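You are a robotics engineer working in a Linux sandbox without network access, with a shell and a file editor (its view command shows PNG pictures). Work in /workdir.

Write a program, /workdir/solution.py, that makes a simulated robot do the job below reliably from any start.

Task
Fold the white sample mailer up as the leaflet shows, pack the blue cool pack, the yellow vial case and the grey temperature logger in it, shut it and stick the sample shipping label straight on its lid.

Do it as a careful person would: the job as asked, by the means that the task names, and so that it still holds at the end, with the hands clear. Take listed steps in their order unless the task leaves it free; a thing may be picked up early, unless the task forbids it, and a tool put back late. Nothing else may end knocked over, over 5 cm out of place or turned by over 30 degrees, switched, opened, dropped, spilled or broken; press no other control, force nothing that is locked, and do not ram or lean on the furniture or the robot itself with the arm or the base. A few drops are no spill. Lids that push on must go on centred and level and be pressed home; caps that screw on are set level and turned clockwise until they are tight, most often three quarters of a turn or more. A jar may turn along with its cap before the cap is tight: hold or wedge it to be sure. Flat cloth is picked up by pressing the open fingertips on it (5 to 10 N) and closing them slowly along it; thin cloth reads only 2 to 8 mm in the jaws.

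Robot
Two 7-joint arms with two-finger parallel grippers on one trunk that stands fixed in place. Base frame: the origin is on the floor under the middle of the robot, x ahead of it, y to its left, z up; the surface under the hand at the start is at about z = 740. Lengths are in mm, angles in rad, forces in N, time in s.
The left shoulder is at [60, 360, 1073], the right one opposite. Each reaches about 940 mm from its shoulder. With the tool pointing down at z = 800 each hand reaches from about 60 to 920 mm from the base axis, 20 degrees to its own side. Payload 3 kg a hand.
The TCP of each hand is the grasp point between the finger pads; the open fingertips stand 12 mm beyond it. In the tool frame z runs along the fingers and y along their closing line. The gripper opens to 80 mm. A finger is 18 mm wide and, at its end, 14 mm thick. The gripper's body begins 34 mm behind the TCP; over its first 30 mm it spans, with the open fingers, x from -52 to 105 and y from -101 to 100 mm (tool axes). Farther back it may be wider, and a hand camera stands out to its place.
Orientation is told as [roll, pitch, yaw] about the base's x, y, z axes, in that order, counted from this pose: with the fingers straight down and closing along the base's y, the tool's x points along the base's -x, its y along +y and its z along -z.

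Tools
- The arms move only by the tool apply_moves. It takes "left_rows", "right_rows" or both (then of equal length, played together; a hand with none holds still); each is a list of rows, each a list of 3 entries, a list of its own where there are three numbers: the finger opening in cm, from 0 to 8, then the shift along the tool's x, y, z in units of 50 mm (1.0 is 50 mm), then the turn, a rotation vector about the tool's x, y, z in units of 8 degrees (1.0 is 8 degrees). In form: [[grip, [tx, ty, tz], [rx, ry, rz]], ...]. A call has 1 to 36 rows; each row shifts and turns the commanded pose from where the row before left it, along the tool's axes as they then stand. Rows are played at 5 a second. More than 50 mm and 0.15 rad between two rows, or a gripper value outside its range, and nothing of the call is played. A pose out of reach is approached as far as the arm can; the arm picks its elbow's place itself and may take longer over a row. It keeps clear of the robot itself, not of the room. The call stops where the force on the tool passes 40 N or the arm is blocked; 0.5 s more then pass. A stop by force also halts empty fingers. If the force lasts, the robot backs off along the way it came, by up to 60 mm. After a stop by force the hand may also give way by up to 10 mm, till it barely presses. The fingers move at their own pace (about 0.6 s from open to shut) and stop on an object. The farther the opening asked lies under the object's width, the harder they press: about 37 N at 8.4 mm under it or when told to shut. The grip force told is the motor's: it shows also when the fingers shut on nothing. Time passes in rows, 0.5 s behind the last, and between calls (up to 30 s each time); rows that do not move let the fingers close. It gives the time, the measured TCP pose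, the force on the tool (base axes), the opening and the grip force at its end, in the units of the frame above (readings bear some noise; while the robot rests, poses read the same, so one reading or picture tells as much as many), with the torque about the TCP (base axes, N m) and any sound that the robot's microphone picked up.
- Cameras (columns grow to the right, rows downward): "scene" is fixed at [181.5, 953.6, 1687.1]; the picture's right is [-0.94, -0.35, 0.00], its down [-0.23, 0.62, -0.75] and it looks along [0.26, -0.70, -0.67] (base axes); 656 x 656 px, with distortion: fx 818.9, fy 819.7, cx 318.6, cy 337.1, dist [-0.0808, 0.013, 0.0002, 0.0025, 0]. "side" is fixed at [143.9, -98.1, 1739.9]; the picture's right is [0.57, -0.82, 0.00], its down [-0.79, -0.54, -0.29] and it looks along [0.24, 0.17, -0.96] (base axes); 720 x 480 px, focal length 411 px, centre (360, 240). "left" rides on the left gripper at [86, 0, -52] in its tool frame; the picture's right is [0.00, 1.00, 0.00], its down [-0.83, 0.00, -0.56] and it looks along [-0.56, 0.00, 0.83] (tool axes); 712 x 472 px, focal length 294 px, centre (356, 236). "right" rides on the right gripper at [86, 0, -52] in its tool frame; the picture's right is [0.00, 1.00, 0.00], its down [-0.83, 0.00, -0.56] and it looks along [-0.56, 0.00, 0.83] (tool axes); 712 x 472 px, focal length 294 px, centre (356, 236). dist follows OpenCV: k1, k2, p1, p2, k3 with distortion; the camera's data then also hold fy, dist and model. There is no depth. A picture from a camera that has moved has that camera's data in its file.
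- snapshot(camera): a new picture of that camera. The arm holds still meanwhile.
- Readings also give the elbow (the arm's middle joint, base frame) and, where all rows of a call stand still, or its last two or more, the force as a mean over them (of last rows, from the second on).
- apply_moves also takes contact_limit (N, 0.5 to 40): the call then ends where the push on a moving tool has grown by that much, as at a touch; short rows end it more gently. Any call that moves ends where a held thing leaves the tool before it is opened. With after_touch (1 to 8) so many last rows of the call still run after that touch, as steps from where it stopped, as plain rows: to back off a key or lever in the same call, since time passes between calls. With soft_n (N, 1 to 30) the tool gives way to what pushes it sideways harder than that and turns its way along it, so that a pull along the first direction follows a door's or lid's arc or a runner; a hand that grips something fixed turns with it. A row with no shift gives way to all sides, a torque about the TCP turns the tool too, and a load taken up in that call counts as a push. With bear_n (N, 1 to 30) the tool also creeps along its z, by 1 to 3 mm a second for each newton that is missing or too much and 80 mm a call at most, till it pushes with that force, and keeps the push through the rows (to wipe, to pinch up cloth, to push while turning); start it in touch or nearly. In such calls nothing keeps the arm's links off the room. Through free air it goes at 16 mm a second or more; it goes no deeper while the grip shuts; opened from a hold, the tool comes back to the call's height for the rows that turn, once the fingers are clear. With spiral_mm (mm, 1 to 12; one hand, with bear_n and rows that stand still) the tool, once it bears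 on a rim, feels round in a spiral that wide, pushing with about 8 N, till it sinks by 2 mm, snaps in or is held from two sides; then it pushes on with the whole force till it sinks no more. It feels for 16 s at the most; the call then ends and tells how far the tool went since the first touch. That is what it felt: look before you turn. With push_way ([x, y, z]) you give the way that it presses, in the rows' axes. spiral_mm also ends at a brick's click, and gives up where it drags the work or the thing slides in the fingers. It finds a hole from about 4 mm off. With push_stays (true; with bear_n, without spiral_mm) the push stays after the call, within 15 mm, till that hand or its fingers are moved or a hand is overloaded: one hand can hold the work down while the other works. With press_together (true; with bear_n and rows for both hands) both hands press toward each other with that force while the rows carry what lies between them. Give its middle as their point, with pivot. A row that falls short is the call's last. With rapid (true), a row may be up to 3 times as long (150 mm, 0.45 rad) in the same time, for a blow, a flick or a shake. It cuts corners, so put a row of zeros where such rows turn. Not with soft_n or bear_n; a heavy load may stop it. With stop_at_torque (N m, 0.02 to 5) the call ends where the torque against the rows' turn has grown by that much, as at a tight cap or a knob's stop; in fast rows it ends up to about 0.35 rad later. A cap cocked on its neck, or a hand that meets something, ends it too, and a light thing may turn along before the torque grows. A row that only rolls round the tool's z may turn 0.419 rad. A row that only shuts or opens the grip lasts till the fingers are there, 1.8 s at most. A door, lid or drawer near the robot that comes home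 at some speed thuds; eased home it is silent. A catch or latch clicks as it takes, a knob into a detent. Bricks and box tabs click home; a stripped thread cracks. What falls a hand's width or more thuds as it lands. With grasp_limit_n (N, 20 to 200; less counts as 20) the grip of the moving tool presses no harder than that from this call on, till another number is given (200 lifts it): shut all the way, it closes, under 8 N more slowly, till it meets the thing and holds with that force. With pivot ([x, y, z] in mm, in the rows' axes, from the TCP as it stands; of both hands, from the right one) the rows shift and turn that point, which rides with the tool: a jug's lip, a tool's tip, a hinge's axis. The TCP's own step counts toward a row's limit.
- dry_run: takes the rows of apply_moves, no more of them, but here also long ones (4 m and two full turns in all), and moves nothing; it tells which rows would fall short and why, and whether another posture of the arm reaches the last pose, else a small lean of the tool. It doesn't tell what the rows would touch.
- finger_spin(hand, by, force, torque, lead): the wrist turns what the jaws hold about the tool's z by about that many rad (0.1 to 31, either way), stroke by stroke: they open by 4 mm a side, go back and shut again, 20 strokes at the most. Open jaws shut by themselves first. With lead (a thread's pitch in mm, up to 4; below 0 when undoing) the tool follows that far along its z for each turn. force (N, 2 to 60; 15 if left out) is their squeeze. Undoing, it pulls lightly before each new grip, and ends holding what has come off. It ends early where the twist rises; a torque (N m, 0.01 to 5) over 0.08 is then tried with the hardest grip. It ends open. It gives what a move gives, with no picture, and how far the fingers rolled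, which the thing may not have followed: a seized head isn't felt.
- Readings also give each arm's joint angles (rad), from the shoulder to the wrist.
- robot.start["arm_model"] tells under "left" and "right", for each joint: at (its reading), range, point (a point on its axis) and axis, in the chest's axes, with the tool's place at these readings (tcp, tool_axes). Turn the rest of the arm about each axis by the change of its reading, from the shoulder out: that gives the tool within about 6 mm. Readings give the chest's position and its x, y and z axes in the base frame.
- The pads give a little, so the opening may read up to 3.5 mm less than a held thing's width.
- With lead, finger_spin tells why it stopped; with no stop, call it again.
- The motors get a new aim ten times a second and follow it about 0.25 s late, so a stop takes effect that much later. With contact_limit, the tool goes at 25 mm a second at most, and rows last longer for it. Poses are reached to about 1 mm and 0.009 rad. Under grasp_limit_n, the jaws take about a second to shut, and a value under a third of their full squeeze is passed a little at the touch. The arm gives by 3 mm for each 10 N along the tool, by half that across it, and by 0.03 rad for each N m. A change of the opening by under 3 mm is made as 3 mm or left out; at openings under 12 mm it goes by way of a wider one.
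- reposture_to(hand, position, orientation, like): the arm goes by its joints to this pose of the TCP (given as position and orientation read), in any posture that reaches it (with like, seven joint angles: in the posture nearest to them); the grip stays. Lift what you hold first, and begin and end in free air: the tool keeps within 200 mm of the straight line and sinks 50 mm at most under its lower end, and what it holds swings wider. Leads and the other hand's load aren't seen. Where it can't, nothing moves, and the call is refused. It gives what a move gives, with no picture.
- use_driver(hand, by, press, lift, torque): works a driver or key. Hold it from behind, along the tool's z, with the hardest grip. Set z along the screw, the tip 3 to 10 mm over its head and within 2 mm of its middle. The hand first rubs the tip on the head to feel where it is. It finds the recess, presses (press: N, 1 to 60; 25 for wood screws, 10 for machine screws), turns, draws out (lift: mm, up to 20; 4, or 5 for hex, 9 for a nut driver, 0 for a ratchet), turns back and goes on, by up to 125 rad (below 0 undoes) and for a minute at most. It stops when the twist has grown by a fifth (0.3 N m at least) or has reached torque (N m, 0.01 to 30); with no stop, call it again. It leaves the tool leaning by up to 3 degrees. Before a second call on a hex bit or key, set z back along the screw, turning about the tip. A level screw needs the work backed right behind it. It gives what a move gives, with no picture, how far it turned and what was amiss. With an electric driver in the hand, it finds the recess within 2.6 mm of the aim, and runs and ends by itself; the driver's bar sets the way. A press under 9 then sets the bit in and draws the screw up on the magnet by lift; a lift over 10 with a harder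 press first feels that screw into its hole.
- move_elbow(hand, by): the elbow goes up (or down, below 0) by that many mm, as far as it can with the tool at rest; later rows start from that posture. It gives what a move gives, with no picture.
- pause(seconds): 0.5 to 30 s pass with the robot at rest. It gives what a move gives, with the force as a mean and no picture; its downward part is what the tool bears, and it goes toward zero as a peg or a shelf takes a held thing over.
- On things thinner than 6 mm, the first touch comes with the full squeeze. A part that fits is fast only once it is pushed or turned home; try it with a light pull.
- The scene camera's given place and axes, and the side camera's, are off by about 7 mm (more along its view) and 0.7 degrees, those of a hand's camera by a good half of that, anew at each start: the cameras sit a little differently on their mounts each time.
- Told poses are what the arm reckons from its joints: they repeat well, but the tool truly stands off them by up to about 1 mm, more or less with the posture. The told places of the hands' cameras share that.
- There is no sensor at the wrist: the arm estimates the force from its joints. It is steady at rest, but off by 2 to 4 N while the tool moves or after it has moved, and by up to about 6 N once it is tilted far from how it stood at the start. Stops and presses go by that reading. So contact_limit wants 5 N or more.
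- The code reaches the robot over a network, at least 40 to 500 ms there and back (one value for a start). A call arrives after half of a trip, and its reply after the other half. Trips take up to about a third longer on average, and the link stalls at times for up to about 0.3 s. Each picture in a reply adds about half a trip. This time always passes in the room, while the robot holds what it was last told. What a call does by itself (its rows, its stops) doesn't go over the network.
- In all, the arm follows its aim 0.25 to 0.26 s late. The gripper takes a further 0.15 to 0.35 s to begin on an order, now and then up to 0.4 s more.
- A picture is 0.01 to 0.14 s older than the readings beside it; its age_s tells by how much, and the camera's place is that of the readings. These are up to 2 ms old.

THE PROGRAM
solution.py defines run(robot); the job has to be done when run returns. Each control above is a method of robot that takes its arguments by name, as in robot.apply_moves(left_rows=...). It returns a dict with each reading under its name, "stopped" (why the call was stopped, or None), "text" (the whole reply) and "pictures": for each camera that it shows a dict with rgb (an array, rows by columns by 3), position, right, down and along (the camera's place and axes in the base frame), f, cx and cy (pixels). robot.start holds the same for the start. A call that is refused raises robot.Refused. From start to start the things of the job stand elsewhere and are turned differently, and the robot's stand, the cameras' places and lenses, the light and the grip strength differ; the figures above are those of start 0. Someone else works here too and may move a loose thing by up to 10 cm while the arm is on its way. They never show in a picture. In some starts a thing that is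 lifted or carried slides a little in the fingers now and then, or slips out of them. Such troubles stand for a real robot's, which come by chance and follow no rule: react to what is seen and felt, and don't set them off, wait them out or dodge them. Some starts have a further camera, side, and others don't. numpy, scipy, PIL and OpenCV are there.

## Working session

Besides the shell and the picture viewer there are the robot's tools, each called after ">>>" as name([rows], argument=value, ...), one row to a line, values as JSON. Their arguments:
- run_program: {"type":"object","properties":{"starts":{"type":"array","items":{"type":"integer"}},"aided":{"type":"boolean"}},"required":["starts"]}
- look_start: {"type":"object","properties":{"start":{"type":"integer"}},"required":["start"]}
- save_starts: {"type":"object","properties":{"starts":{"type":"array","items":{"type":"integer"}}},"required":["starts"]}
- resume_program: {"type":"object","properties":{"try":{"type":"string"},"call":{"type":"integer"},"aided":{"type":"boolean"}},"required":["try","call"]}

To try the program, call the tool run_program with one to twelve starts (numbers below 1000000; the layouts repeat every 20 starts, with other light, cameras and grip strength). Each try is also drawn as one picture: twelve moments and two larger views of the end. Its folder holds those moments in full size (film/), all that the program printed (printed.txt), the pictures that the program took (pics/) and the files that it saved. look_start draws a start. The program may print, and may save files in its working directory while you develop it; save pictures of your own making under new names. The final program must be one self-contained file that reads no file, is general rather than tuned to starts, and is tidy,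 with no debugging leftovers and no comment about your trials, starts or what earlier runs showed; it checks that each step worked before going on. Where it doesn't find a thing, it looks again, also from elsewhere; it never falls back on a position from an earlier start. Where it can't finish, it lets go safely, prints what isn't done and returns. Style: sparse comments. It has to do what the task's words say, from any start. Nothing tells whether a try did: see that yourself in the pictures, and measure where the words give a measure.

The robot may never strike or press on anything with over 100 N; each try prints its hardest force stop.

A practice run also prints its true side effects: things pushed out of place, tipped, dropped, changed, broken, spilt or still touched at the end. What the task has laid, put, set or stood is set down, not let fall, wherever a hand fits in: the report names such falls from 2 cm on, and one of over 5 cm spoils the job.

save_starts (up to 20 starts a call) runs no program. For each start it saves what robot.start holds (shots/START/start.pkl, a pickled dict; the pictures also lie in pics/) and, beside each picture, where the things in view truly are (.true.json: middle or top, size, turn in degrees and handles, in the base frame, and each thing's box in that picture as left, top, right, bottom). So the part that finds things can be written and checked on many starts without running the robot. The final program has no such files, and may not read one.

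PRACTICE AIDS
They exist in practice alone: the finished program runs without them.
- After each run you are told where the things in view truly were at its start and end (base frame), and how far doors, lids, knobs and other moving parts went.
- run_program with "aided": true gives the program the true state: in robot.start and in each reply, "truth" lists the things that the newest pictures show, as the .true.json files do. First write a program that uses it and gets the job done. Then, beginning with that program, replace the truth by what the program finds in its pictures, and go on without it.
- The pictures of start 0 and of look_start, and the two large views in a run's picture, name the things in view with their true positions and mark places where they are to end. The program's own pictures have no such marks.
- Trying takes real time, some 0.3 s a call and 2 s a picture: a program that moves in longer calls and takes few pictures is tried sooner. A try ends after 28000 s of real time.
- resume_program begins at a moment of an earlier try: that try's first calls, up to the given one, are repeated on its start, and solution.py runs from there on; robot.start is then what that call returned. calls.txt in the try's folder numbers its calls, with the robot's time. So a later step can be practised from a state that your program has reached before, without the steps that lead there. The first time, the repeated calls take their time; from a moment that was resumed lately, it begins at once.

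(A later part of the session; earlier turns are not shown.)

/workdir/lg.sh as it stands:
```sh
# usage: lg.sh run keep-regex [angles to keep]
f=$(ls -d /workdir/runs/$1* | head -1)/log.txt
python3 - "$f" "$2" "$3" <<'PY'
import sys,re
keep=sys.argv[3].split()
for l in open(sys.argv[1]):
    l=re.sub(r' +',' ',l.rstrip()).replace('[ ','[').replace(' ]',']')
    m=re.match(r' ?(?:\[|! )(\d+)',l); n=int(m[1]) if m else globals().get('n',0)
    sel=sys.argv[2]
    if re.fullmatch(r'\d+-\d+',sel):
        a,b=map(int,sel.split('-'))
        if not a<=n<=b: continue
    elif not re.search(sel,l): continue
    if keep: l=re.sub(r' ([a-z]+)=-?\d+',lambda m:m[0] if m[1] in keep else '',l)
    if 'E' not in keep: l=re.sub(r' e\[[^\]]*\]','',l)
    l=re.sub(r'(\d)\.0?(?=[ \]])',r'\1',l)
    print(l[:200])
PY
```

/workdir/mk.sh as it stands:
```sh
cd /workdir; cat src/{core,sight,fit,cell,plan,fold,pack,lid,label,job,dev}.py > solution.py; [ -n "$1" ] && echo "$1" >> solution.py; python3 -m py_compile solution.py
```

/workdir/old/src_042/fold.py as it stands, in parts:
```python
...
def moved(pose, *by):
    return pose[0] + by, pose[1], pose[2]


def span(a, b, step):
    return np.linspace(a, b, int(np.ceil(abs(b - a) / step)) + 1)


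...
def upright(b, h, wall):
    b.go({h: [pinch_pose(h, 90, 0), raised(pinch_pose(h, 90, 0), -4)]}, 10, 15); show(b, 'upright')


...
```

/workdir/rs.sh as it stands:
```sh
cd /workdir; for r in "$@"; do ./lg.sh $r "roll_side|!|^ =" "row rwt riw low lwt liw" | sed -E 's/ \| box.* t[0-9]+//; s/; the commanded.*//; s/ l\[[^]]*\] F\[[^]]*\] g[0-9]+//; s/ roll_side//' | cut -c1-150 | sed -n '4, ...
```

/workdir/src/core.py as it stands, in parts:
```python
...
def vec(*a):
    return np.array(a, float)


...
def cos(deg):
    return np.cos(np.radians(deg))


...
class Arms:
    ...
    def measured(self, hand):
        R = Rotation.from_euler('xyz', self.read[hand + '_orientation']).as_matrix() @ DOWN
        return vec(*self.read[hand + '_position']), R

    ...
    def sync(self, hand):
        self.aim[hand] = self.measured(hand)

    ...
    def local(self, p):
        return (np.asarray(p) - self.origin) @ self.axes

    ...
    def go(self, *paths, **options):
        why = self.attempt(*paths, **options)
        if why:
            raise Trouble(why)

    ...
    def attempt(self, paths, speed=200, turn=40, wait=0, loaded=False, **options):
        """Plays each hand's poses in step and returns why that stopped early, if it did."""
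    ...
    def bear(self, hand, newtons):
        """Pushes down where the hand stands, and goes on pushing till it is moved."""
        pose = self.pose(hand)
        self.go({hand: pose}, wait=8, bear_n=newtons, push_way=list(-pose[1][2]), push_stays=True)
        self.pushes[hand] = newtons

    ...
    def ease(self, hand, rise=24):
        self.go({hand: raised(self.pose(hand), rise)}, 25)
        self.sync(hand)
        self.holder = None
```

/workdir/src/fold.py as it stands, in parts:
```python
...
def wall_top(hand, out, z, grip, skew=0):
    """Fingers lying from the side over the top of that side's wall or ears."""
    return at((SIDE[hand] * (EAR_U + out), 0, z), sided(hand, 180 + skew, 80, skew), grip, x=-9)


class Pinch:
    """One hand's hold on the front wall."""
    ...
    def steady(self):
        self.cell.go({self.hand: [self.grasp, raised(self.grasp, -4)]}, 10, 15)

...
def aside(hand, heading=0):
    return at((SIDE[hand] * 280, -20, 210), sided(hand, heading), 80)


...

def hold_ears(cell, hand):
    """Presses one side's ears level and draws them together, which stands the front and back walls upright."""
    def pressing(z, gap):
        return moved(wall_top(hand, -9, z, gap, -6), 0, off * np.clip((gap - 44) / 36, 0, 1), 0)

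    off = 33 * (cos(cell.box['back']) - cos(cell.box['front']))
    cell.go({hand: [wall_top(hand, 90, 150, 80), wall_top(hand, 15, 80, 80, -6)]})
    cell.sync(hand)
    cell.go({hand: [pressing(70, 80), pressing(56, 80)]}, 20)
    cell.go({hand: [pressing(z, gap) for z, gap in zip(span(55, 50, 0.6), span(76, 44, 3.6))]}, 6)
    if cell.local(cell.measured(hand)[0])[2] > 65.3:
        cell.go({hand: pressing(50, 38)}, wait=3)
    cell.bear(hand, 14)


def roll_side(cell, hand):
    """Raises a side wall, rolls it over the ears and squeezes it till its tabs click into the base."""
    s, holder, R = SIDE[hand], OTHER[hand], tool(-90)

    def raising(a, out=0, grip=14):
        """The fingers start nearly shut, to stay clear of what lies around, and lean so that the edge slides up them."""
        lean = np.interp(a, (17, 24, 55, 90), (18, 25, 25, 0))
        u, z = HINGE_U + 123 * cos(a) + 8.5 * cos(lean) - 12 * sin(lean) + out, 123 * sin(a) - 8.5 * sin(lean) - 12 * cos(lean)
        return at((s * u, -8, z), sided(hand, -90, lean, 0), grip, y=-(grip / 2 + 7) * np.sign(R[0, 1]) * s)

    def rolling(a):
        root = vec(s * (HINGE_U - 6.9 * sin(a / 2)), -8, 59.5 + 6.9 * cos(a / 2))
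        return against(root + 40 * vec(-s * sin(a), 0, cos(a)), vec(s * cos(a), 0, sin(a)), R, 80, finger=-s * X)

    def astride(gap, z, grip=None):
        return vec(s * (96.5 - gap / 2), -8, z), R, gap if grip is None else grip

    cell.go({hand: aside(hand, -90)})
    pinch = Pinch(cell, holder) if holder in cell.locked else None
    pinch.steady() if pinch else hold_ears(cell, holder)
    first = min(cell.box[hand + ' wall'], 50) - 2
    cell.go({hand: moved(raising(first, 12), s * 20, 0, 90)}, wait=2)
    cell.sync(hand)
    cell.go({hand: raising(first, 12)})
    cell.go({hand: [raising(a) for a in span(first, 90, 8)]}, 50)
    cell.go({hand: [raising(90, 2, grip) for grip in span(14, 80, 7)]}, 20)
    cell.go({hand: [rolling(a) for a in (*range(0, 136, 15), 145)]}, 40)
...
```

```bash
cd /workdir; cp -r src old/src_104; python3 - <<'E'
s=open('src/fold.py').read()
a=s.index('def hold_ears'); b=s.index('def roll_side')
s=s[:a]+'''class EarHold:
    """One hand's press on its side's ears; drawing these together stands the front and back walls upright."""

    def __init__(self, cell, hand):
        self.cell, self.hand = cell, hand
        self.off = 33 * (cos(cell.box['back']) - cos(cell.box['front']))
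        cell.go({hand: [wall_top(hand, 90, 150, 80), wall_top(hand, 15, 80, 80, -6)]})
        cell.sync(hand)
        cell.go({hand: [self.pose(70, 80), self.pose(56, 80)]}, 20)
        cell.holder = hand
        self.draw(76, 58)

    def pose(self, z, gap):
        return moved(wall_top(self.hand, -9, z, gap, -6), 0, self.off * np.clip((gap - 44) / 36, 0, 1), 0)

    def draw(self, *gaps):
        self.cell.go({self.hand: [self.pose(np.interp(gap, (44, 76), (50, 55)), gap) for gap in span(*gaps, 3.6)]}, 6)

    def tighten(self):
        self.draw(54.5, 44)
        if self.cell.local(self.cell.measured(self.hand)[0])[2] > 65.3:
            self.cell.go({self.hand: self.pose(50, 38)}, wait=3)
        self.cell.bear(self.hand, 14)

    def release(self):
        self.cell.ease(self.hand)
        self.cell.go({self.hand: wall_top(self.hand, 90, 150, 44)})


'''+s[b:]
a=s.index("    cell.go({hand: aside(hand, -90)})\n    pinch = Pinch(cell, holder) if holder")
s=s[:a]+'''    def squeeze():
        """The jaws shut with the tabs free to slide over the base, then ease so that the inner wall can be pushed down."""
        for pose in astride(24, 32), astride(10, 34, 0):
            cell.attempt({hand: pose}, 8, wait=4, grasp_limit_n=200)
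        for z in 26, 20, 17, 14:
            cell.attempt({hand: astride(10, z, 0)}, 8, wait=4, grasp_limit_n=20)

    cell.go({hand: aside(hand, -90)})
    if holder in cell.locked:
        hold = Pinch(cell, holder)
        hold.steady()
    else:
        hold = EarHold(cell, holder)
    first = min(cell.box[hand + ' wall'], 50) - 2
    cell.go({hand: moved(raising(first, 12), s * 20, 0, 90)}, wait=2)
    cell.sync(hand)
    cell.go({hand: raising(first, 12)})
    cell.go({hand: [raising(a) for a in span(first, 90, 8)]}, 50)
    cell.go({hand: [raising(90, 2, grip) for grip in span(14, 80, 7)]}, 20)
    if holder not in cell.locked:
        hold.tighten()  # not sooner, or the lid's wing is in the wall's way
    cell.go({hand: [rolling(a) for a in (*range(0, 136, 15), 145)]}, 40)
    (u, _, z), before = cell.pose(hand)[0], cell.clicks
    cell.go({hand: [(vec(u + s * (gap / 2 - 40), -8, z), R, gap) for gap in span(80, 136.5 - s * u, 5)]}, 12)
    cell.attempt({hand: astride(36, 30)}, 8, wait=4)
    for _ in range(3):
        squeeze()
        if cell.clicks > before:
            cell.locked.add(hand)
            break
    cell.go({hand: astride(10, 32, 30)}, 15, wait=3)
    cell.attempt({hand: astride(10, 19, 30)}, 10, wait=2)
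    cell.go({hand: [astride(10, 99, 30), aside(hand, -90)]})
    hold.release()
'''
open('src/fold.py','w').write(s)
E
grep -n "hold_ears\|wall_top\|grasp_limit" src/*.py; for s in 140 141 142 143; do ./lg.sh 104_start$s "roll_side" "rwt riw lwt liw" | sed -E 's/ \| box.* t[0-9]+//; s/ roll_side//' | cut -c1-150 | sed -n '8,16p'; echo; done
```

```text
src/fold.py:14:def wall_top(hand, out, z, grip, skew=0):
src/fold.py:30:        cell.go({hand: self.pose(self.rest)}, wait=3, grasp_limit_n=newtons)
src/fold.py:199:        cell.go({hand: [wall_top(hand, 90, 150, 80), wall_top(hand, 15, 80, 80, -6)]})
src/fold.py:206:        return moved(wall_top(self.hand, -9, z, gap, -6), 0, self.off * np.clip((gap - 44) / 36, 0, 1), 0)
src/fold.py:219:        self.cell.go({self.hand: wall_top(self.hand, 90, 150, 44)})
src/fold.py:242:            cell.attempt({hand: pose}, 8, wait=4, grasp_limit_n=200)
src/fold.py:244:            cell.attempt({hand: astride(10, z, 0)}, 8, wait=4, grasp_limit_n=20)
src/label.py:35:        cell.attempt({'right': peeling(-28, 84)}, wait=4, grasp_limit_n=25)
src/lid.py:52:    cell.attempt({'left': astride_lid('left', 7, 0)}, 15, wait=1, grasp_limit_n=25)
src/lid.py:75:    cell.go({'left': [wall_top('left', 90, 150, 60), wall_top('left', 0, 72, 60)], 'right': at((150, -60, 260), tool(0), 80)})
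src/lid.py:76:    cell.go({'left': wall_top('left', 0, 60, 60)}, 12)
src/lid.py:92:    cell.go({'left': wall_top('left', 90, 150, 60), 'right': raised(cell.pose('right'), 100)}, 100)
src/pack.py:62:    cell.go({hand: gripping(pose, 0)}, wait=4, grasp_limit_n=25)
[289:1199] l[-92 0 63.9] F[-1 -1 14] g44 r[79.3 -8.8 30.8] F[-4 2 0] g36 riw=50 rwt=99
[290:1199] l[-92.1 0.2 63.9] F[-1 -1 14] g44 r[81.9 -8.9 29.2] F[-4 1 9] g26 riw=60 rwt=98
[291:1199] l[-91.8 0.4 63.8] F[-1 0 15] g44 r[89.9 -8.4 30.8] F[-4 1 10] g9 riw=110 rwt=70
[292:1199] l[-91.8 0.4 63.8] F[-1 1 14] g44 r[89.9 -8.4 30.8] F[-1 -3 20] g9 riw=110 rwt=70
[293:1199] l[-91.8 0.4 63.8] F[-1 1 14] g44 r[90 -8.5 29.7] F[0 -5 24] g9 riw=100 rwt=80
[294:1199] l[-91.8 0.4 63.8] F[-1 1 14] g44 r[89.8 -7.9 28.4] F[1 -5 26] g9 riw=100 rwt=81
[295:1203] l[-91.8 0.4 63.7] F[-1 0 15] g44 r[92.6 -9.1 32.6] F[-1 2 -5] g30 riw=89 rwt=90
[296:1204] l[-91.8 0.4 63.7] F[-1 1 14] g44 r[91.3 -8.7 27.1] F[1 -4 16] g30 riw=89 rwt=90
[297:1205] l[-91.8 0.5 63.7] F[-2 -2 14] g44 r[279.9 -20.2 222.4] F[-3 0 -1] g80

[206:1199] l[-91.3 1 63] F[-2 1 16] g44 r[79.7 -8.4 30.2] F[-1 -3 2] g36 riw=51 rwt=98
[207:1199] l[-91.3 1 62.9] F[-1 1 15] g44 r[82.4 -7.6 27.8] F[-4 -1 7] g27 riw=59 rwt=99
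[208:1199] l[-90.9 0.8 63.1] F[1 2 14] g44 r[91.1 -7.2 29.2] F[-2 -4 12] g9 riw=110 rwt=70
[209:1199] l[-90.9 0.7 63] F[1 2 14] g44 r[91.1 -7.2 29.2] F[-1 -6 22] g9 riw=110 rwt=70
[210:1199] l[-91 0.8 63] F[1 3 13] g44 r[91.2 -7.2 28.5] F[1 -9 26] g9 riw=102 rwt=78
[211:1199] l[-91 0.8 63] F[1 3 13] g44 r[91 -6.9 27.7] F[1 -11 31] g9 riw=100 rwt=81
[212:1203] l[-91 0.7 63] F[0 1 14] g44 r[93.1 -8.3 31.4] F[1 -1 -1] g30 riw=89 rwt=90
[213:1204] l[-91 0.7 63] F[1 2 13] g44 r[91.7 -7.7 26.6] F[2 -6 17] g30 riw=89 rwt=90
[214:1205] l[-91 0.8 62.9] F[0 2 14] g44 r[279.1 -19.2 221.4] F[0 -2 0] g80

[225:1199] l[-91.3 1.8 64.4] F[2 3 13] g43 r[78 -8.6 31.4] F[1 1 3] g36 riw=49 rwt=98
[226:1199] l[-91.4 1.9 64.4] F[2 4 13] g43 r[81.6 -7.9 29.3] F[1 0 13] g25 riw=60 rwt=99
[227:1199] l[-91.1 2.1 64.4] F[4 4 14] g43 r[89.1 -7.7 29.6] F[-2 -1 11] g9 riw=104 rwt=76
[228:1199] l[-91 2.1 64.4] F[4 5 14] g43 r[89.1 -7.7 29.6] F[2 -5 23] g9 riw=104 rwt=76
[229:1199] l[-91 2.1 64.4] F[4 5 14] g43 r[89.2 -7.4 28.3] F[1 -5 28] g9 riw=99 rwt=81
[230:1199] l[-91 2.1 64.4] F[5 5 13] g43 r[89.1 -7.5 27.6] F[3 -6 33] g9 riw=98 rwt=83
[231:1203] l[-91 2.2 64.3] F[4 4 14] g43 r[91.2 -7.8 32.3] F[0 1 1] g30 riw=89 rwt=90
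[232:1204] l[-91 2.2 64.4] F[5 5 14] g43 r[89.9 -7.7 26.7] F[2 -1 21] g30 riw=89 rwt=90
[233:1205] l[-91.1 2.2 64.3] F[4 4 15] g43 r[279.9 -20.9 222.1] F[0 2 1] g80

[255:1199] l[-92.2 0.6 64.5] F[0 -1 14] g38 r[79.1 -7.9 31.3] F[0 1 3] g36 riw=51 rwt=98
[256:1199] l[-92.2 0.7 64.5] F[1 -1 14] g38 r[83.1 -7.5 27.2] F[-3 1 6] g27 riw=67 rwt=94
[257:1199] l[-91.3 0.5 64.5] F[2 -3 14] g38 r[90.2 -7.5 28.9] F[-5 -1 8] g13 riw=104 rwt=71
[258:1199] l[-91.7 0.5 64.5] F[2 0 13] g38 r[91.8 -7.3 29.1] F[2 -7 22] g9 riw=110 rwt=70
[259:1199] l[-91.7 1 64.7] F[1 -2 13] g37 r[91.7 -7.1 28] F[4 -9 26] g9 riw=100 rwt=80
[260:1199] l[-91.8 1.1 64.7] F[1 -1 13] g37 r[91.7 -7.1 27.9] F[5 -9 32] g9 riw=100 rwt=81
[261:1203] l[-91.8 1.3 64.5] F[1 -2 14] g37 r[92.9 -7.8 31.9] F[-1 1 -1] g30 riw=88 rwt=91
[262:1204] l[-91.8 1.3 64.6] F[1 -1 13] g37 r[91.6 -6.8 26.9] F[3 -5 18] g30 riw=88 rwt=91
[263:1205] l[-91.8 1.5 64.4] F[-1 -2 14] g37 r[281.1 -20.7 222.2] F[-1 1 -1] g80
```

```bash
cd /workdir; sed -i 's/'"'"'swing'"'"', '"'"'repose'"'"'/'"'"'squeeze'"'"', '"'"'swing'"'"', '"'"'repose'"'"'/' src/dev.py; bash mk.sh; python3 -m pyflakes solution.py 2>/dev/null | head
```

```text
(no output)
```

>>> run_program(starts=[146,149,152,158,159,123,131,126,164,165,167,174], aided=true)

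```text
start 146: the program ran to its end; ended at 1131 s after 527 calls; force stops 0; side effects: none; picture: runs/105_start146/film.png
truly, at the start (base frame, mm): white sample mailer middle [578.0, -152.0, 741.0], turned -80.0 degrees; blue cool pack middle [547.0, 238.0, 748.0], turned 97.0 degrees; white sample mailer inside top [582.0, -152.0, 743.0], turned -80.0 degrees; yellow vial case middle [758.0, 78.0, 749.0], turned -4.0 degrees; grey temperature logger middle [585.0, -486.0, 748.0], turned -52.0 degrees; sample shipping label middle [690.0, -371.0, 815.0], turned -94.0 degrees; white sample mailer left inner wall middle [546.0, 31.0, 741.0], turned to 0.0 degrees (shut 90.0, open 0.0); white sample mailer left wall top middle [552.0, 0.0, 741.0], turned to 0.0 degrees (shut 90.0, open 0.0); white sample mailer left back ear middle [642.0, -25.0, 741.0], turned to 0.0 degrees (shut 90.0, open 0.0); white sample mailer left outer wall middle [557.0, -32.0, 741.0], turned to -0.0 degrees (shut 90.0, open 0.0); white sample mailer right inner wall middle [611.0, -336.0, 741.0], turned to 0.0 degrees (shut 90.0, open 0.0); white sample mailer left lid wing middle [728.0, -21.0, 741.0], turned to 0.0 degrees (shut 90.0, open 0.0); white sample mailer right wall top middle [605.0, -305.0, 741.0], turned to 0.0 degrees (shut 90.0, open 0.0); label feeder middle [733.0, -374.0, 777.0], turned -94.0 degrees; white sample mailer right front ear middle [515.0, -280.0, 741.0], turned to -0.0 degrees (shut 90.0, open 0.0); white sample mailer right outer wall middle [600.0, -273.0, 741.0], turned to -0.0 degrees (shut 90.0, open 0.0)
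truly, at the end (base frame, mm): white sample mailer middle [501.0, -3.0, 741.0], turned -87.0 degrees; blue cool pack middle [498.0, 41.0, 751.0], turned -178.0 degrees; white sample mailer inside top [505.0, -3.0, 743.0], turned -87.0 degrees; yellow vial case middle [502.0, -50.0, 752.0], turned 5.0 degrees; grey temperature logger middle [501.0, -6.0, 751.0], turned 4.0 degrees; sample shipping label middle [501.0, -27.0, 799.0], turned -87.0 degrees; white sample mailer left wall top middle [496.0, 87.0, 799.0], turned to 93.3 degrees (shut 90.0, open 0.0); white sample mailer right wall top middle [506.0, -93.0, 800.0], turned to 89.3 degrees (shut 90.0, open 0.0); white sample mailer left lid wing middle [498.0, 75.0, 776.0], turned to 100.4 degrees (shut 90.0, open 0.0); white sample mailer left outer wall middle [496.0, 90.0, 771.0], turned to 89.5 degrees (shut 90.0, open 0.0); white sample mailer left front ear middle [464.0, 85.0, 769.0], turned to 89.5 degrees (shut 90.0, open 0.0); white sample mailer right lid wing middle [507.0, -85.0, 776.0], turned to 91.2 degrees (shut 90.0, open 0.0); white sample mailer left inner wall middle [496.0, 83.0, 771.0], turned to 86.0 degrees (shut 90.0, open 0.0); white sample mailer right outer wall middle [507.0, -97.0, 771.0], turned to 89.5 degrees (shut 90.0, open 0.0); white sample mailer right front ear middle [475.0, -95.0, 769.0], turned to 89.5 degrees (shut 90.0, open 0.0); white sample mailer right inner wall middle [506.0, -89.0, 771.0], turned to 90.0 degrees (shut 90.0, open 0.0)
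truly, parts that move: white sample mailer left inner wall turns from 90 (shut) to 0 (open) degrees: 0 at the start, 0 to 108.9 on the way, 86 at the end; white sample mailer left wall top turns from 90 (shut) to 0 (open) degrees: 0 at the start, 0 to 98.3 on the way, 93.3 at the end; white sample mailer left back ear turns from 90 (shut) to 0 (open) degrees: 0 at the start, -2 to 146.9 on the way, 89.5 at the end; white sample mailer left outer wall turns from 90 (shut) to 0 (open) degrees: -0 at the start, -0 to 90.4 on the way, 89.5 at the end; white sample mailer right inner wall turns from 90 (shut) to 0 (open) degrees: 0 at the start, 0 to 110 on the way, 90 at the end; white sample mailer left lid wing turns from 90 (shut) to 0 (open) degrees: 0 at the start, 0 to 172 on the way, 100.4 at the end; white sample mailer right wall top turns from 90 (shut) to 0 (open) degrees: 0 at the start, -0.2 to 99.5 on the way, 89.3 at the end; white sample mailer right front ear turns from 90 (shut) to 0 (open) degrees: -0 at the start, -0 to 146.7 on the way, 89.5 at the end
DONE

start 149: the program ran to its end; ended at 1139 s after 556 calls; force stops 1, the hardest at 40 N; side effects: none; picture: runs/105_start149/film.png
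truly, at the start (base frame, mm): white sample mailer middle [518.0, -63.0, 741.0], turned -114.0 degrees; blue cool pack middle [581.0, 329.0, 748.0], turned -156.0 degrees; white sample mailer inside top [522.0, -65.0, 743.0], turned -114.0 degrees; yellow vial case middle [709.0, 121.0, 749.0], turned 87.0 degrees; grey temperature logger middle [471.0, -332.0, 748.0], turned -167.0 degrees; sample shipping label middle [644.0, -321.0, 815.0], turned -123.0 degrees; white sample mailer right inner wall middle [443.0, -234.0, 741.0], turned to 0.0 degrees (shut 90.0, open 0.0); white sample mailer right wall top middle [456.0, -205.0, 741.0], turned to 0.0 degrees (shut 90.0, open 0.0); white sample mailer left inner wall middle [593.0, 108.0, 741.0], turned to 0.0 degrees (shut 90.0, open 0.0); white sample mailer right back ear middle [549.0, -202.0, 741.0], turned to 0.0 degrees (shut 90.0, open 0.0); label feeder middle [680.0, -344.0, 777.0], turned -123.0 degrees; white sample mailer right outer wall middle [469.0, -176.0, 741.0], turned to -0.0 degrees (shut 90.0, open 0.0); white sample mailer left wall top middle [580.0, 79.0, 741.0], turned to 0.0 degrees (shut 90.0, open 0.0); white sample mailer right lid wing middle [633.0, -226.0, 741.0], turned to 0.0 degrees (shut 90.0, open 0.0); white sample mailer left outer wall middle [567.0, 49.0, 741.0], turned to -0.0 degrees (shut 90.0, open 0.0); white sample mailer left back ear middle [641.0, 8.0, 741.0], turned to 0.0 degrees (shut 90.0, open 0.0)
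truly, at the end (base frame, mm): white sample mailer middle [528.0, 41.0, 741.0], turned -90.0 degrees; white sample mailer inside top [532.0, 41.0, 743.0], turned -90.0 degrees; yellow vial case middle [527.0, -9.0, 752.0], turned -179.0 degrees; grey temperature logger middle [528.0, 39.0, 751.0], turned -180.0 degrees; sample shipping label middle [519.0, 22.0, 799.0], turned -90.0 degrees; white sample mailer left wall top middle [528.0, 132.0, 799.0], turned to 90.5 degrees (shut 90.0, open 0.0); white sample mailer right wall top middle [529.0, -49.0, 800.0], turned to 89.9 degrees (shut 90.0, open 0.0); white sample mailer left lid wing middle [529.0, 120.0, 776.0], turned to 99.5 degrees (shut 90.0, open 0.0); white sample mailer right lid wing middle [530.0, -40.0, 776.0], turned to 91.8 degrees (shut 90.0, open 0.0); white sample mailer left outer wall middle [528.0, 135.0, 771.0], turned to 89.5 degrees (shut 90.0, open 0.0); white sample mailer left front ear middle [496.0, 131.0, 769.0], turned to 89.5 degrees (shut 90.0, open 0.0); white sample mailer right outer wall middle [529.0, -52.0, 771.0], turned to 89.5 degrees (shut 90.0, open 0.0); white sample mailer left inner wall middle [528.0, 128.0, 771.0], turned to 88.8 degrees (shut 90.0, open 0.0); white sample mailer right front ear middle [497.0, -49.0, 769.0], turned to 89.5 degrees (shut 90.0, open 0.0); white sample mailer right inner wall middle [529.0, -45.0, 771.0], turned to 89.4 degrees (shut 90.0, open 0.0); white sample mailer left back ear middle [559.0, 132.0, 769.0], turned to 89.5 degrees (shut 90.0, open 0.0)
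truly, parts that move: white sample mailer right inner wall turns from 90 (shut) to 0 (open) degrees: 0 at the start, 0 to 104.9 on the way, 89.4 at the end; white sample mailer right wall top turns from 90 (shut) to 0 (open) degrees: 0 at the start, -0.2 to 98.6 on the way, 89.9 at the end; white sample mailer left inner wall turns from 90 (shut) to 0 (open) degrees: 0 at the start, 0 to 108.8 on the way, 88.8 at the end; white sample mailer right back ear turns from 90 (shut) to 0 (open) degrees: 0 at the start, -1.8 to 141.3 on the way, 89.5 at the end; white sample mailer right outer wall turns from 90 (shut) to 0 (open) degrees: -0 at the start, -0 to 90.4 on the way, 89.5 at the end; white sample mailer left wall top turns from 90 (shut) to 0 (open) degrees: 0 at the start, 0 to 98.5 on the way, 90.5 at the end; white sample mailer right lid wing turns from 90 (shut) to 0 (open) degrees: 0 at the start, -0.9 to 157.1 on the way, 91.8 at the end; white sample mailer left outer wall turns from 90 (shut) to 0 (open) degrees: -0 at the start, -0 to 90.4 on the way, 89.5 at the end
DONE

start 152: the program ran to its end; ended at 1026 s after 429 calls; force stops 3, the hardest at 40 N; side effects: none; picture: runs/105_start152/film.png
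truly, at the start (base frame, mm): white sample mailer middle [388.0, -9.0, 741.0], turned -87.0 degrees; blue cool pack middle [393.0, 365.0, 748.0], turned -131.0 degrees; white sample mailer inside top [392.0, -9.0, 743.0], turned -87.0 degrees; yellow vial case middle [517.0, 300.0, 749.0], turned 43.0 degrees; grey temperature logger middle [356.0, -286.0, 748.0], turned -38.0 degrees; sample shipping label middle [507.0, -257.0, 815.0], turned -81.0 degrees; label feeder middle [549.0, -250.0, 777.0], turned -81.0 degrees; white sample mailer right lid wing middle [563.0, -104.0, 741.0], turned to 0.0 degrees (shut 90.0, open 0.0); white sample mailer right back ear middle [478.0, -120.0, 741.0], turned to 0.0 degrees (shut 90.0, open 0.0); mailer leaflet middle [791.0, 142.0, 873.0], turned -92.0 degrees; white sample mailer left lid wing middle [553.0, 102.0, 741.0], turned to 0.0 degrees (shut 90.0, open 0.0); white sample mailer right inner wall middle [397.0, -195.0, 741.0], turned to 0.0 degrees (shut 90.0, open 0.0); white sample mailer left back ear middle [466.0, 110.0, 741.0], turned to 0.0 degrees (shut 90.0, open 0.0); white sample mailer right wall top middle [395.0, -164.0, 741.0], turned to 0.0 degrees (shut 90.0, open 0.0); white sample mailer left inner wall middle [379.0, 177.0, 741.0], turned to 0.0 degrees (shut 90.0, open 0.0); white sample mailer tuck flap middle [637.0, 3.0, 741.0], turned to -0.0 degrees (shut 90.0, open 0.0)
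truly, at the end (base frame, mm): white sample mailer middle [478.0, 185.0, 741.0], turned -90.0 degrees; blue cool pack middle [396.0, 499.0, 748.0], turned -131.0 degrees; white sample mailer inside top [482.0, 185.0, 743.0], turned -90.0 degrees; yellow vial case middle [636.0, 480.0, 749.0], turned 43.0 degrees; grey temperature logger middle [356.0, -286.0, 748.0], turned -38.0 degrees; sample shipping label middle [507.0, -257.0, 815.0], turned -81.0 degrees; white sample mailer left lid wing middle [558.0, 289.0, 853.0], turned to 0.6 degrees (shut 90.0, open 0.0); white sample mailer right lid wing middle [559.0, 82.0, 853.0], turned to -1.0 degrees (shut 90.0, open 0.0); white sample mailer right inner wall middle [479.0, 40.0, 785.0], turned to 92.6 degrees (shut 90.0, open 0.0); white sample mailer tuck flap middle [575.0, 186.0, 930.0], turned to -0.0 degrees (shut 90.0, open 0.0); white sample mailer right front ear middle [440.0, 93.0, 774.0], turned to 85.8 degrees (shut 90.0, open 0.0); white sample mailer left front ear middle [439.0, 282.0, 774.0], turned to 72.9 degrees (shut 90.0, open 0.0); white sample mailer right back ear middle [517.0, 92.0, 774.0], turned to 83.0 degrees (shut 90.0, open 0.0); white sample mailer left back ear middle [516.0, 282.0, 773.0], turned to 74.5 degrees (shut 90.0, open 0.0); white sample mailer right wall top middle [479.0, 32.0, 757.0], turned to 4.6 degrees (shut 90.0, open 0.0); white sample mailer lid middle [558.0, 185.0, 852.0], turned to -0.5 degrees (shut 90.0, open 0.0)
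truly, parts that move: white sample mailer right lid wing turns from 90 (shut) to 0 (open) degrees: 0 at the start, -2 to 0 on the way, -1 at the end; white sample mailer right back ear turns from 90 (shut) to 0 (open) degrees: 0 at the start, -2 to 142.2 on the way, 83 at the end; white sample mailer left lid wing turns from 90 (shut) to 0 (open) degrees: 0 at the start, 0 to 5.7 on the way, 0.6 at the end; white sample mailer right inner wall turns from 90 (shut) to 0 (open) degrees: 0 at the start, 0 to 153.9 on the way, 92.6 at the end; white sample mailer left back ear turns from 90 (shut) to 0 (open) degrees: 0 at the start, -2 to 143.1 on the way, 74.5 at the end; white sample mailer right wall top turns from 90 (shut) to 0 (open) degrees: 0 at the start, -19 to 75 on the way, 4.6 at the end; white sample mailer left inner wall turns from 90 (shut) to 0 (open) degrees: 0 at the start, 0 to 0.6 on the way, 0.5 at the end; white sample mailer tuck flap turns from 90 (shut) to 0 (open) degrees: -0 at the start, -0 to -0 on the way, -0 at the end
GIVEUP locking the right wall locking the right wall failed 4 times

start 158: the program ran to its end; ended at 1207 s after 579 calls; force stops 0; side effects: none; picture: runs/105_start158/film.png
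truly, at the start (base frame, mm): white sample mailer middle [536.0, 30.0, 741.0], turned -65.0 degrees; blue cool pack middle [498.0, 329.0, 748.0], turned -137.0 degrees; white sample mailer inside top [540.0, 32.0, 743.0], turned -65.0 degrees; yellow vial case middle [685.0, 307.0, 749.0], turned 175.0 degrees; grey temperature logger middle [555.0, -250.0, 748.0], turned -26.0 degrees; sample shipping label middle [671.0, -290.0, 815.0], turned -65.0 degrees; white sample mailer right front ear middle [508.0, -109.0, 741.0], turned to -0.0 degrees (shut 90.0, open 0.0); white sample mailer right inner wall middle [615.0, -139.0, 741.0], turned to 0.0 degrees (shut 90.0, open 0.0); white sample mailer right wall top middle [602.0, -110.0, 741.0], turned to 0.0 degrees (shut 90.0, open 0.0); white sample mailer left lid wing middle [646.0, 196.0, 741.0], turned to 0.0 degrees (shut 90.0, open 0.0); white sample mailer right outer wall middle [588.0, -80.0, 741.0], turned to -0.0 degrees (shut 90.0, open 0.0); white sample mailer left back ear middle [563.0, 170.0, 741.0], turned to 0.0 degrees (shut 90.0, open 0.0); label feeder middle [710.0, -272.0, 777.0], turned -65.0 degrees; white sample mailer front wall middle [459.0, -6.0, 741.0], turned to 0.0 degrees (shut 90.0, open 0.0); white sample mailer left inner wall middle [457.0, 199.0, 741.0], turned to 0.0 degrees (shut 90.0, open 0.0); white sample mailer left wall top middle [470.0, 171.0, 741.0], turned to 0.0 degrees (shut 90.0, open 0.0)
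truly, at the end (base frame, mm): white sample mailer middle [554.0, 111.0, 741.0], turned -92.0 degrees; blue cool pack middle [559.0, 150.0, 751.0], turned 173.0 degrees; white sample mailer inside top [558.0, 110.0, 743.0], turned -92.0 degrees; yellow vial case middle [552.0, 63.0, 752.0], turned 178.0 degrees; grey temperature logger middle [555.0, 107.0, 751.0], turned -7.0 degrees; sample shipping label middle [552.0, 91.0, 799.0], turned -93.0 degrees; white sample mailer left wall top middle [558.0, 201.0, 799.0], turned to 90.8 degrees (shut 90.0, open 0.0); white sample mailer right wall top middle [550.0, 21.0, 800.0], turned to 89.7 degrees (shut 90.0, open 0.0); white sample mailer left lid wing middle [558.0, 189.0, 776.0], turned to 100.1 degrees (shut 90.0, open 0.0); white sample mailer left outer wall middle [558.0, 204.0, 771.0], turned to 89.5 degrees (shut 90.0, open 0.0); white sample mailer left front ear middle [526.0, 202.0, 769.0], turned to 89.5 degrees (shut 90.0, open 0.0); white sample mailer right lid wing middle [551.0, 30.0, 776.0], turned to 94.4 degrees (shut 90.0, open 0.0); white sample mailer left inner wall middle [558.0, 197.0, 771.0], turned to 88.5 degrees (shut 90.0, open 0.0); white sample mailer right outer wall middle [550.0, 17.0, 771.0], turned to 89.5 degrees (shut 90.0, open 0.0); white sample mailer right front ear middle [519.0, 22.0, 769.0], turned to 89.5 degrees (shut 90.0, open 0.0); white sample mailer right inner wall middle [551.0, 24.0, 771.0], turned to 89.6 degrees (shut 90.0, open 0.0)
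truly, parts that move: white sample mailer right front ear turns from 90 (shut) to 0 (open) degrees: -0 at the start, -0 to 146.6 on the way, 89.5 at the end; white sample mailer right inner wall turns from 90 (shut) to 0 (open) degrees: 0 at the start, 0 to 107.1 on the way, 89.6 at the end; white sample mailer right wall top turns from 90 (shut) to 0 (open) degrees: 0 at the start, -0.2 to 99.1 on the way, 89.7 at the end; white sample mailer left lid wing turns from 90 (shut) to 0 (open) degrees: 0 at the start, 0 to 172 on the way, 100.1 at the end; white sample mailer right outer wall turns from 90 (shut) to 0 (open) degrees: -0 at the start, -0 to 90.4 on the way, 89.5 at the end; white sample mailer left back ear turns from 90 (shut) to 0 (open) degrees: 0 at the start, -2 to 145.6 on the way, 89.5 at the end; white sample mailer front wall turns from 90 (shut) to 0 (open) degrees: 0 at the start, 0 to 128.9 on the way, 89.4 at the end; white sample mailer left inner wall turns from 90 (shut) to 0 (open) degrees: 0 at the start, 0 to 110.6 on the way, 88.5 at the end
DONE

start 159: the program ran to its end; ended at 1332 s after 566 calls; force stops 2, the hardest at 40 N; side effects: none; picture: runs/105_start159/film.png
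truly, at the start (base frame, mm): white sample mailer middle [460.0, -79.0, 741.0], turned -113.0 degrees; blue cool pack middle [451.0, 214.0, 748.0], turned -174.0 degrees; white sample mailer inside top [463.0, -81.0, 743.0], turned -113.0 degrees; yellow vial case middle [619.0, 245.0, 749.0], turned 21.0 degrees; grey temperature logger middle [472.0, -433.0, 748.0], turned -126.0 degrees; sample shipping label middle [618.0, -394.0, 815.0], turned -78.0 degrees; white sample mailer right inner wall middle [386.0, -251.0, 741.0], turned to 0.0 degrees (shut 90.0, open 0.0); white sample mailer right wall top middle [399.0, -222.0, 741.0], turned to 0.0 degrees (shut 90.0, open 0.0); white sample mailer right back ear middle [492.0, -218.0, 741.0], turned to 0.0 degrees (shut 90.0, open 0.0); white sample mailer right outer wall middle [411.0, -192.0, 741.0], turned to -0.0 degrees (shut 90.0, open 0.0); white sample mailer right lid wing middle [576.0, -241.0, 741.0], turned to 0.0 degrees (shut 90.0, open 0.0); white sample mailer right front ear middle [337.0, -152.0, 741.0], turned to -0.0 degrees (shut 90.0, open 0.0); white sample mailer left inner wall middle [533.0, 93.0, 741.0], turned to 0.0 degrees (shut 90.0, open 0.0); white sample mailer left wall top middle [520.0, 63.0, 741.0], turned to 0.0 degrees (shut 90.0, open 0.0); white sample mailer back wall middle [538.0, -113.0, 741.0], turned to -0.0 degrees (shut 90.0, open 0.0); white sample mailer left back ear middle [582.0, -7.0, 741.0], turned to 0.0 degrees (shut 90.0, open 0.0)
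truly, at the end (base frame, mm): white sample mailer middle [494.0, -5.0, 741.0], turned -91.0 degrees; blue cool pack middle [491.0, 41.0, 751.0], turned 179.0 degrees; white sample mailer inside top [498.0, -5.0, 743.0], turned -91.0 degrees; yellow vial case middle [490.0, -49.0, 752.0], turned 0.0 degrees; grey temperature logger middle [495.0, -6.0, 751.0], turned 178.0 degrees; sample shipping label middle [491.0, -21.0, 799.0], turned -90.0 degrees; white sample mailer right wall top middle [492.0, -95.0, 800.0], turned to 90.1 degrees (shut 90.0, open 0.0); white sample mailer left wall top middle [495.0, 85.0, 800.0], turned to 90.2 degrees (shut 90.0, open 0.0); white sample mailer right lid wing middle [493.0, -85.0, 776.0], turned to 94.2 degrees (shut 90.0, open 0.0); white sample mailer left lid wing middle [495.0, 73.0, 776.0], turned to 100.4 degrees (shut 90.0, open 0.0); white sample mailer left outer wall middle [495.0, 89.0, 771.0], turned to 89.5 degrees (shut 90.0, open 0.0); white sample mailer right outer wall middle [492.0, -98.0, 771.0], turned to 89.5 degrees (shut 90.0, open 0.0); white sample mailer left front ear middle [463.0, 86.0, 769.0], turned to 89.5 degrees (shut 90.0, open 0.0); white sample mailer right front ear middle [461.0, -94.0, 769.0], turned to 89.5 degrees (shut 90.0, open 0.0); white sample mailer right inner wall middle [492.0, -91.0, 771.0], turned to 89.2 degrees (shut 90.0, open 0.0); white sample mailer left inner wall middle [495.0, 82.0, 771.0], turned to 89.1 degrees (shut 90.0, open 0.0)
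truly, parts that move: white sample mailer right inner wall turns from 90 (shut) to 0 (open) degrees: 0 at the start, -0.1 to 103.9 on the way, 89.2 at the end; white sample mailer right wall top turns from 90 (shut) to 0 (open) degrees: 0 at the start, -0.2 to 98.2 on the way, 90.1 at the end; white sample mailer right back ear turns from 90 (shut) to 0 (open) degrees: 0 at the start, -1.8 to 144.4 on the way, 89.5 at the end; white sample mailer right outer wall turns from 90 (shut) to 0 (open) degrees: -0 at the start, -0 to 90.4 on the way, 89.5 at the end; white sample mailer right lid wing turns from 90 (shut) to 0 (open) degrees: 0 at the start, 0 to 160 on the way, 94.2 at the end; white sample mailer right front ear turns from 90 (shut) to 0 (open) degrees: -0 at the start, -0.1 to 146.8 on the way, 89.5 at the end; white sample mailer left inner wall turns from 90 (shut) to 0 (open) degrees: 0 at the start, 0 to 109.8 on the way, 89.1 at the end; white sample mailer left wall top turns from 90 (shut) to 0 (open) degrees: 0 at the start, 0 to 98.5 on the way, 90.2 at the end
DONE

start 123: the program ran to its end; ended at 1227 s after 528 calls; force stops 0; side effects: none; picture: runs/105_start123/film.png
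truly, at the start (base frame, mm): white sample mailer middle [574.0, -62.0, 741.0], turned -72.0 degrees; blue cool pack middle [537.0, 258.0, 748.0], turned -130.0 degrees; white sample mailer inside top [578.0, -61.0, 743.0], turned -72.0 degrees; yellow vial case middle [781.0, 265.0, 749.0], turned 170.0 degrees; grey temperature logger middle [543.0, -330.0, 748.0], turned -169.0 degrees; sample shipping label middle [709.0, -341.0, 815.0], turned -67.0 degrees; label feeder middle [748.0, -325.0, 777.0], turned -67.0 degrees; white sample mailer right inner wall middle [633.0, -239.0, 741.0], turned to 0.0 degrees (shut 90.0, open 0.0); white sample mailer left lid wing middle [703.0, 90.0, 741.0], turned to 0.0 degrees (shut 90.0, open 0.0); white sample mailer right wall top middle [623.0, -209.0, 741.0], turned to 0.0 degrees (shut 90.0, open 0.0); white sample mailer left back ear middle [618.0, 74.0, 741.0], turned to 0.0 degrees (shut 90.0, open 0.0); white sample mailer right front ear middle [531.0, -197.0, 741.0], turned to -0.0 degrees (shut 90.0, open 0.0); white sample mailer right outer wall middle [613.0, -178.0, 741.0], turned to -0.0 degrees (shut 90.0, open 0.0); white sample mailer left inner wall middle [515.0, 115.0, 741.0], turned to 0.0 degrees (shut 90.0, open 0.0); white sample mailer left wall top middle [525.0, 85.0, 741.0], turned to 0.0 degrees (shut 90.0, open 0.0); white sample mailer left outer wall middle [536.0, 54.0, 741.0], turned to -0.0 degrees (shut 90.0, open 0.0)
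truly, at the end (base frame, mm): white sample mailer middle [540.0, 60.0, 741.0], turned -91.0 degrees; blue cool pack middle [539.0, 105.0, 751.0], turned 178.0 degrees; white sample mailer inside top [544.0, 60.0, 743.0], turned -91.0 degrees; yellow vial case middle [536.0, 14.0, 752.0], turned -180.0 degrees; sample shipping label middle [537.0, 39.0, 799.0], turned -91.0 degrees; white sample mailer left wall top middle [542.0, 150.0, 800.0], turned to 89.9 degrees (shut 90.0, open 0.0); white sample mailer right wall top middle [538.0, -30.0, 800.0], turned to 89.9 degrees (shut 90.0, open 0.0); white sample mailer left lid wing middle [542.0, 138.0, 776.0], turned to 100.7 degrees (shut 90.0, open 0.0); white sample mailer left outer wall middle [542.0, 153.0, 771.0], turned to 89.5 degrees (shut 90.0, open 0.0); white sample mailer right lid wing middle [539.0, -20.0, 776.0], turned to 94.4 degrees (shut 90.0, open 0.0); white sample mailer left front ear middle [510.0, 151.0, 769.0], turned to 89.5 degrees (shut 90.0, open 0.0); white sample mailer left inner wall middle [542.0, 146.0, 771.0], turned to 89.4 degrees (shut 90.0, open 0.0); white sample mailer right outer wall middle [538.0, -34.0, 771.0], turned to 89.5 degrees (shut 90.0, open 0.0); white sample mailer right inner wall middle [538.0, -26.0, 771.0], turned to 89.4 degrees (shut 90.0, open 0.0); white sample mailer left back ear middle [573.0, 149.0, 769.0], turned to 89.5 degrees (shut 90.0, open 0.0); white sample mailer right back ear middle [570.0, -31.0, 769.0], turned to 89.5 degrees (shut 90.0, open 0.0)
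truly, parts that move: white sample mailer right inner wall turns from 90 (shut) to 0 (open) degrees: 0 at the start, 0 to 108.6 on the way, 89.4 at the end; white sample mailer left lid wing turns from 90 (shut) to 0 (open) degrees: 0 at the start, 0 to 172 on the way, 100.7 at the end; white sample mailer right wall top turns from 90 (shut) to 0 (open) degrees: 0 at the start, -0.2 to 98.5 on the way, 89.9 at the end; white sample mailer left back ear turns from 90 (shut) to 0 (open) degrees: 0 at the start, -1.7 to 146.6 on the way, 89.5 at the end; white sample mailer right front ear turns from 90 (shut) to 0 (open) degrees: -0 at the start, -0 to 145.5 on the way, 89.5 at the end; white sample mailer right outer wall turns from 90 (shut) to 0 (open) degrees: -0 at the start, -0 to 90.4 on the way, 89.5 at the end; white sample mailer left inner wall turns from 90 (shut) to 0 (open) degrees: 0 at the start, 0 to 110.5 on the way, 89.4 at the end; white sample mailer left wall top turns from 90 (shut) to 0 (open) degrees: 0 at the start, 0 to 98.9 on the way, 89.9 at the end
DONE

start 131: the program ran to its end; ended at 1251 s after 547 calls; force stops 0; side effects: none; picture: runs/105_start131/film.png
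truly, at the start (base frame, mm): white sample mailer middle [461.0, -40.0, 741.0], turned -95.0 degrees; blue cool pack middle [453.0, 276.0, 748.0], turned -2.0 degrees; white sample mailer inside top [465.0, -40.0, 743.0], turned -95.0 degrees; yellow vial case middle [680.0, 150.0, 749.0], turned -160.0 degrees; grey temperature logger middle [465.0, -414.0, 748.0], turned 57.0 degrees; sample shipping label middle [649.0, -355.0, 815.0], turned -106.0 degrees; label feeder middle [690.0, -366.0, 777.0], turned -106.0 degrees; white sample mailer left inner wall middle [475.0, 146.0, 741.0], turned to 0.0 degrees (shut 90.0, open 0.0); white sample mailer left wall top middle [473.0, 115.0, 741.0], turned to 0.0 degrees (shut 90.0, open 0.0); white sample mailer right lid wing middle [622.0, -156.0, 741.0], turned to 0.0 degrees (shut 90.0, open 0.0); white sample mailer left back ear middle [553.0, 68.0, 741.0], turned to 0.0 degrees (shut 90.0, open 0.0); white sample mailer left outer wall middle [470.0, 82.0, 741.0], turned to -0.0 degrees (shut 90.0, open 0.0); white sample mailer right back ear middle [535.0, -161.0, 741.0], turned to 0.0 degrees (shut 90.0, open 0.0); white sample mailer right inner wall middle [446.0, -226.0, 741.0], turned to 0.0 degrees (shut 90.0, open 0.0); white sample mailer right wall top middle [448.0, -194.0, 741.0], turned to 0.0 degrees (shut 90.0, open 0.0); white sample mailer left lid wing middle [639.0, 50.0, 741.0], turned to 0.0 degrees (shut 90.0, open 0.0)
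truly, at the end (base frame, mm): white sample mailer middle [501.0, 18.0, 741.0], turned -89.0 degrees; blue cool pack middle [503.0, 64.0, 751.0], turned -1.0 degrees; white sample mailer inside top [505.0, 18.0, 743.0], turned -89.0 degrees; yellow vial case middle [500.0, -28.0, 752.0], turned -179.0 degrees; grey temperature logger middle [500.0, 15.0, 751.0], turned 1.0 degrees; sample shipping label middle [498.0, -3.0, 799.0], turned -89.0 degrees; white sample mailer left wall top middle [499.0, 108.0, 799.0], turned to 90.5 degrees (shut 90.0, open 0.0); white sample mailer right wall top middle [503.0, -73.0, 800.0], turned to 89.9 degrees (shut 90.0, open 0.0); white sample mailer left lid wing middle [500.0, 96.0, 776.0], turned to 99.6 degrees (shut 90.0, open 0.0); white sample mailer left outer wall middle [499.0, 111.0, 771.0], turned to 89.5 degrees (shut 90.0, open 0.0); white sample mailer left front ear middle [467.0, 107.0, 769.0], turned to 89.5 degrees (shut 90.0, open 0.0); white sample mailer right lid wing middle [503.0, -64.0, 776.0], turned to 90.4 degrees (shut 90.0, open 0.0); white sample mailer left inner wall middle [499.0, 104.0, 771.0], turned to 88.8 degrees (shut 90.0, open 0.0); white sample mailer right outer wall middle [503.0, -76.0, 771.0], turned to 89.5 degrees (shut 90.0, open 0.0); white sample mailer right front ear middle [471.0, -73.0, 769.0], turned to 89.5 degrees (shut 90.0, open 0.0); white sample mailer right inner wall middle [503.0, -69.0, 771.0], turned to 89.4 degrees (shut 90.0, open 0.0)
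truly, parts that move: white sample mailer left inner wall turns from 90 (shut) to 0 (open) degrees: 0 at the start, 0 to 109.1 on the way, 88.8 at the end; white sample mailer left wall top turns from 90 (shut) to 0 (open) degrees: 0 at the start, 0 to 98.6 on the way, 90.5 at the end; white sample mailer right lid wing turns from 90 (shut) to 0 (open) degrees: 0 at the start, -0.4 to 159.7 on the way, 90.4 at the end; white sample mailer left back ear turns from 90 (shut) to 0 (open) degrees: 0 at the start, -1.7 to 145.4 on the way, 89.5 at the end; white sample mailer left outer wall turns from 90 (shut) to 0 (open) degrees: -0 at the start, -0 to 90.4 on the way, 89.5 at the end; white sample mailer right back ear turns from 90 (shut) to 0 (open) degrees: 0 at the start, -1.7 to 146.5 on the way, 89.5 at the end; white sample mailer right inner wall turns from 90 (shut) to 0 (open) degrees: 0 at the start, 0 to 108.8 on the way, 89.4 at the end; white sample mailer right wall top turns from 90 (shut) to 0 (open) degrees: 0 at the start, -0.2 to 99.1 on the way, 89.9 at the end
DONE

start 126: the program ran to its end; ended at 1399 s after 569 calls; force stops 0; side effects: none; picture: runs/105_start126/film.png
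truly, at the start (base frame, mm): white sample mailer middle [579.0, -152.0, 741.0], turned -80.0 degrees; blue cool pack middle [547.0, 238.0, 748.0], turned 97.0 degrees; white sample mailer inside top [582.0, -152.0, 743.0], turned -80.0 degrees; yellow vial case middle [758.0, 78.0, 749.0], turned -4.0 degrees; grey temperature logger middle [585.0, -486.0, 748.0], turned -52.0 degrees; sample shipping label middle [690.0, -371.0, 815.0], turned -94.0 degrees; white sample mailer right front ear middle [516.0, -280.0, 741.0], turned to -0.0 degrees (shut 90.0, open 0.0); white sample mailer right inner wall middle [611.0, -336.0, 741.0], turned to 0.0 degrees (shut 90.0, open 0.0); white sample mailer left front ear middle [476.0, -54.0, 741.0], turned to -0.0 degrees (shut 90.0, open 0.0); white sample mailer right wall top middle [605.0, -305.0, 741.0], turned to 0.0 degrees (shut 90.0, open 0.0); white sample mailer left inner wall middle [546.0, 32.0, 741.0], turned to 0.0 degrees (shut 90.0, open 0.0); white sample mailer right outer wall middle [600.0, -273.0, 741.0], turned to -0.0 degrees (shut 90.0, open 0.0); white sample mailer left wall top middle [552.0, 0.0, 741.0], turned to 0.0 degrees (shut 90.0, open 0.0); white sample mailer left outer wall middle [557.0, -32.0, 741.0], turned to -0.0 degrees (shut 90.0, open 0.0); label feeder middle [733.0, -374.0, 777.0], turned -94.0 degrees; white sample mailer right back ear middle [681.0, -251.0, 741.0], turned to 0.0 degrees (shut 90.0, open 0.0)
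truly, at the end (base frame, mm): white sample mailer middle [500.0, -10.0, 741.0], turned -91.0 degrees; blue cool pack middle [497.0, 36.0, 751.0], turned 179.0 degrees; white sample mailer inside top [504.0, -10.0, 743.0], turned -91.0 degrees; yellow vial case middle [497.0, -54.0, 752.0], turned -1.0 degrees; sample shipping label middle [497.0, -27.0, 799.0], turned -90.0 degrees; white sample mailer left wall top middle [501.0, 80.0, 799.0], turned to 90.5 degrees (shut 90.0, open 0.0); white sample mailer right wall top middle [498.0, -100.0, 800.0], turned to 88.8 degrees (shut 90.0, open 0.0); white sample mailer left lid wing middle [501.0, 68.0, 776.0], turned to 100.4 degrees (shut 90.0, open 0.0); white sample mailer right lid wing middle [499.0, -90.0, 776.0], turned to 95.0 degrees (shut 90.0, open 0.0); white sample mailer left outer wall middle [501.0, 84.0, 771.0], turned to 89.5 degrees (shut 90.0, open 0.0); white sample mailer left front ear middle [469.0, 81.0, 769.0], turned to 89.5 degrees (shut 90.0, open 0.0); white sample mailer right outer wall middle [498.0, -104.0, 771.0], turned to 89.5 degrees (shut 90.0, open 0.0); white sample mailer left inner wall middle [501.0, 76.0, 771.0], turned to 88.8 degrees (shut 90.0, open 0.0); white sample mailer right inner wall middle [498.0, -96.0, 771.0], turned to 90.5 degrees (shut 90.0, open 0.0); white sample mailer left back ear middle [532.0, 80.0, 769.0], turned to 89.5 degrees (shut 90.0, open 0.0); white sample mailer right back ear middle [530.0, -100.0, 769.0], turned to 89.5 degrees (shut 90.0, open 0.0)
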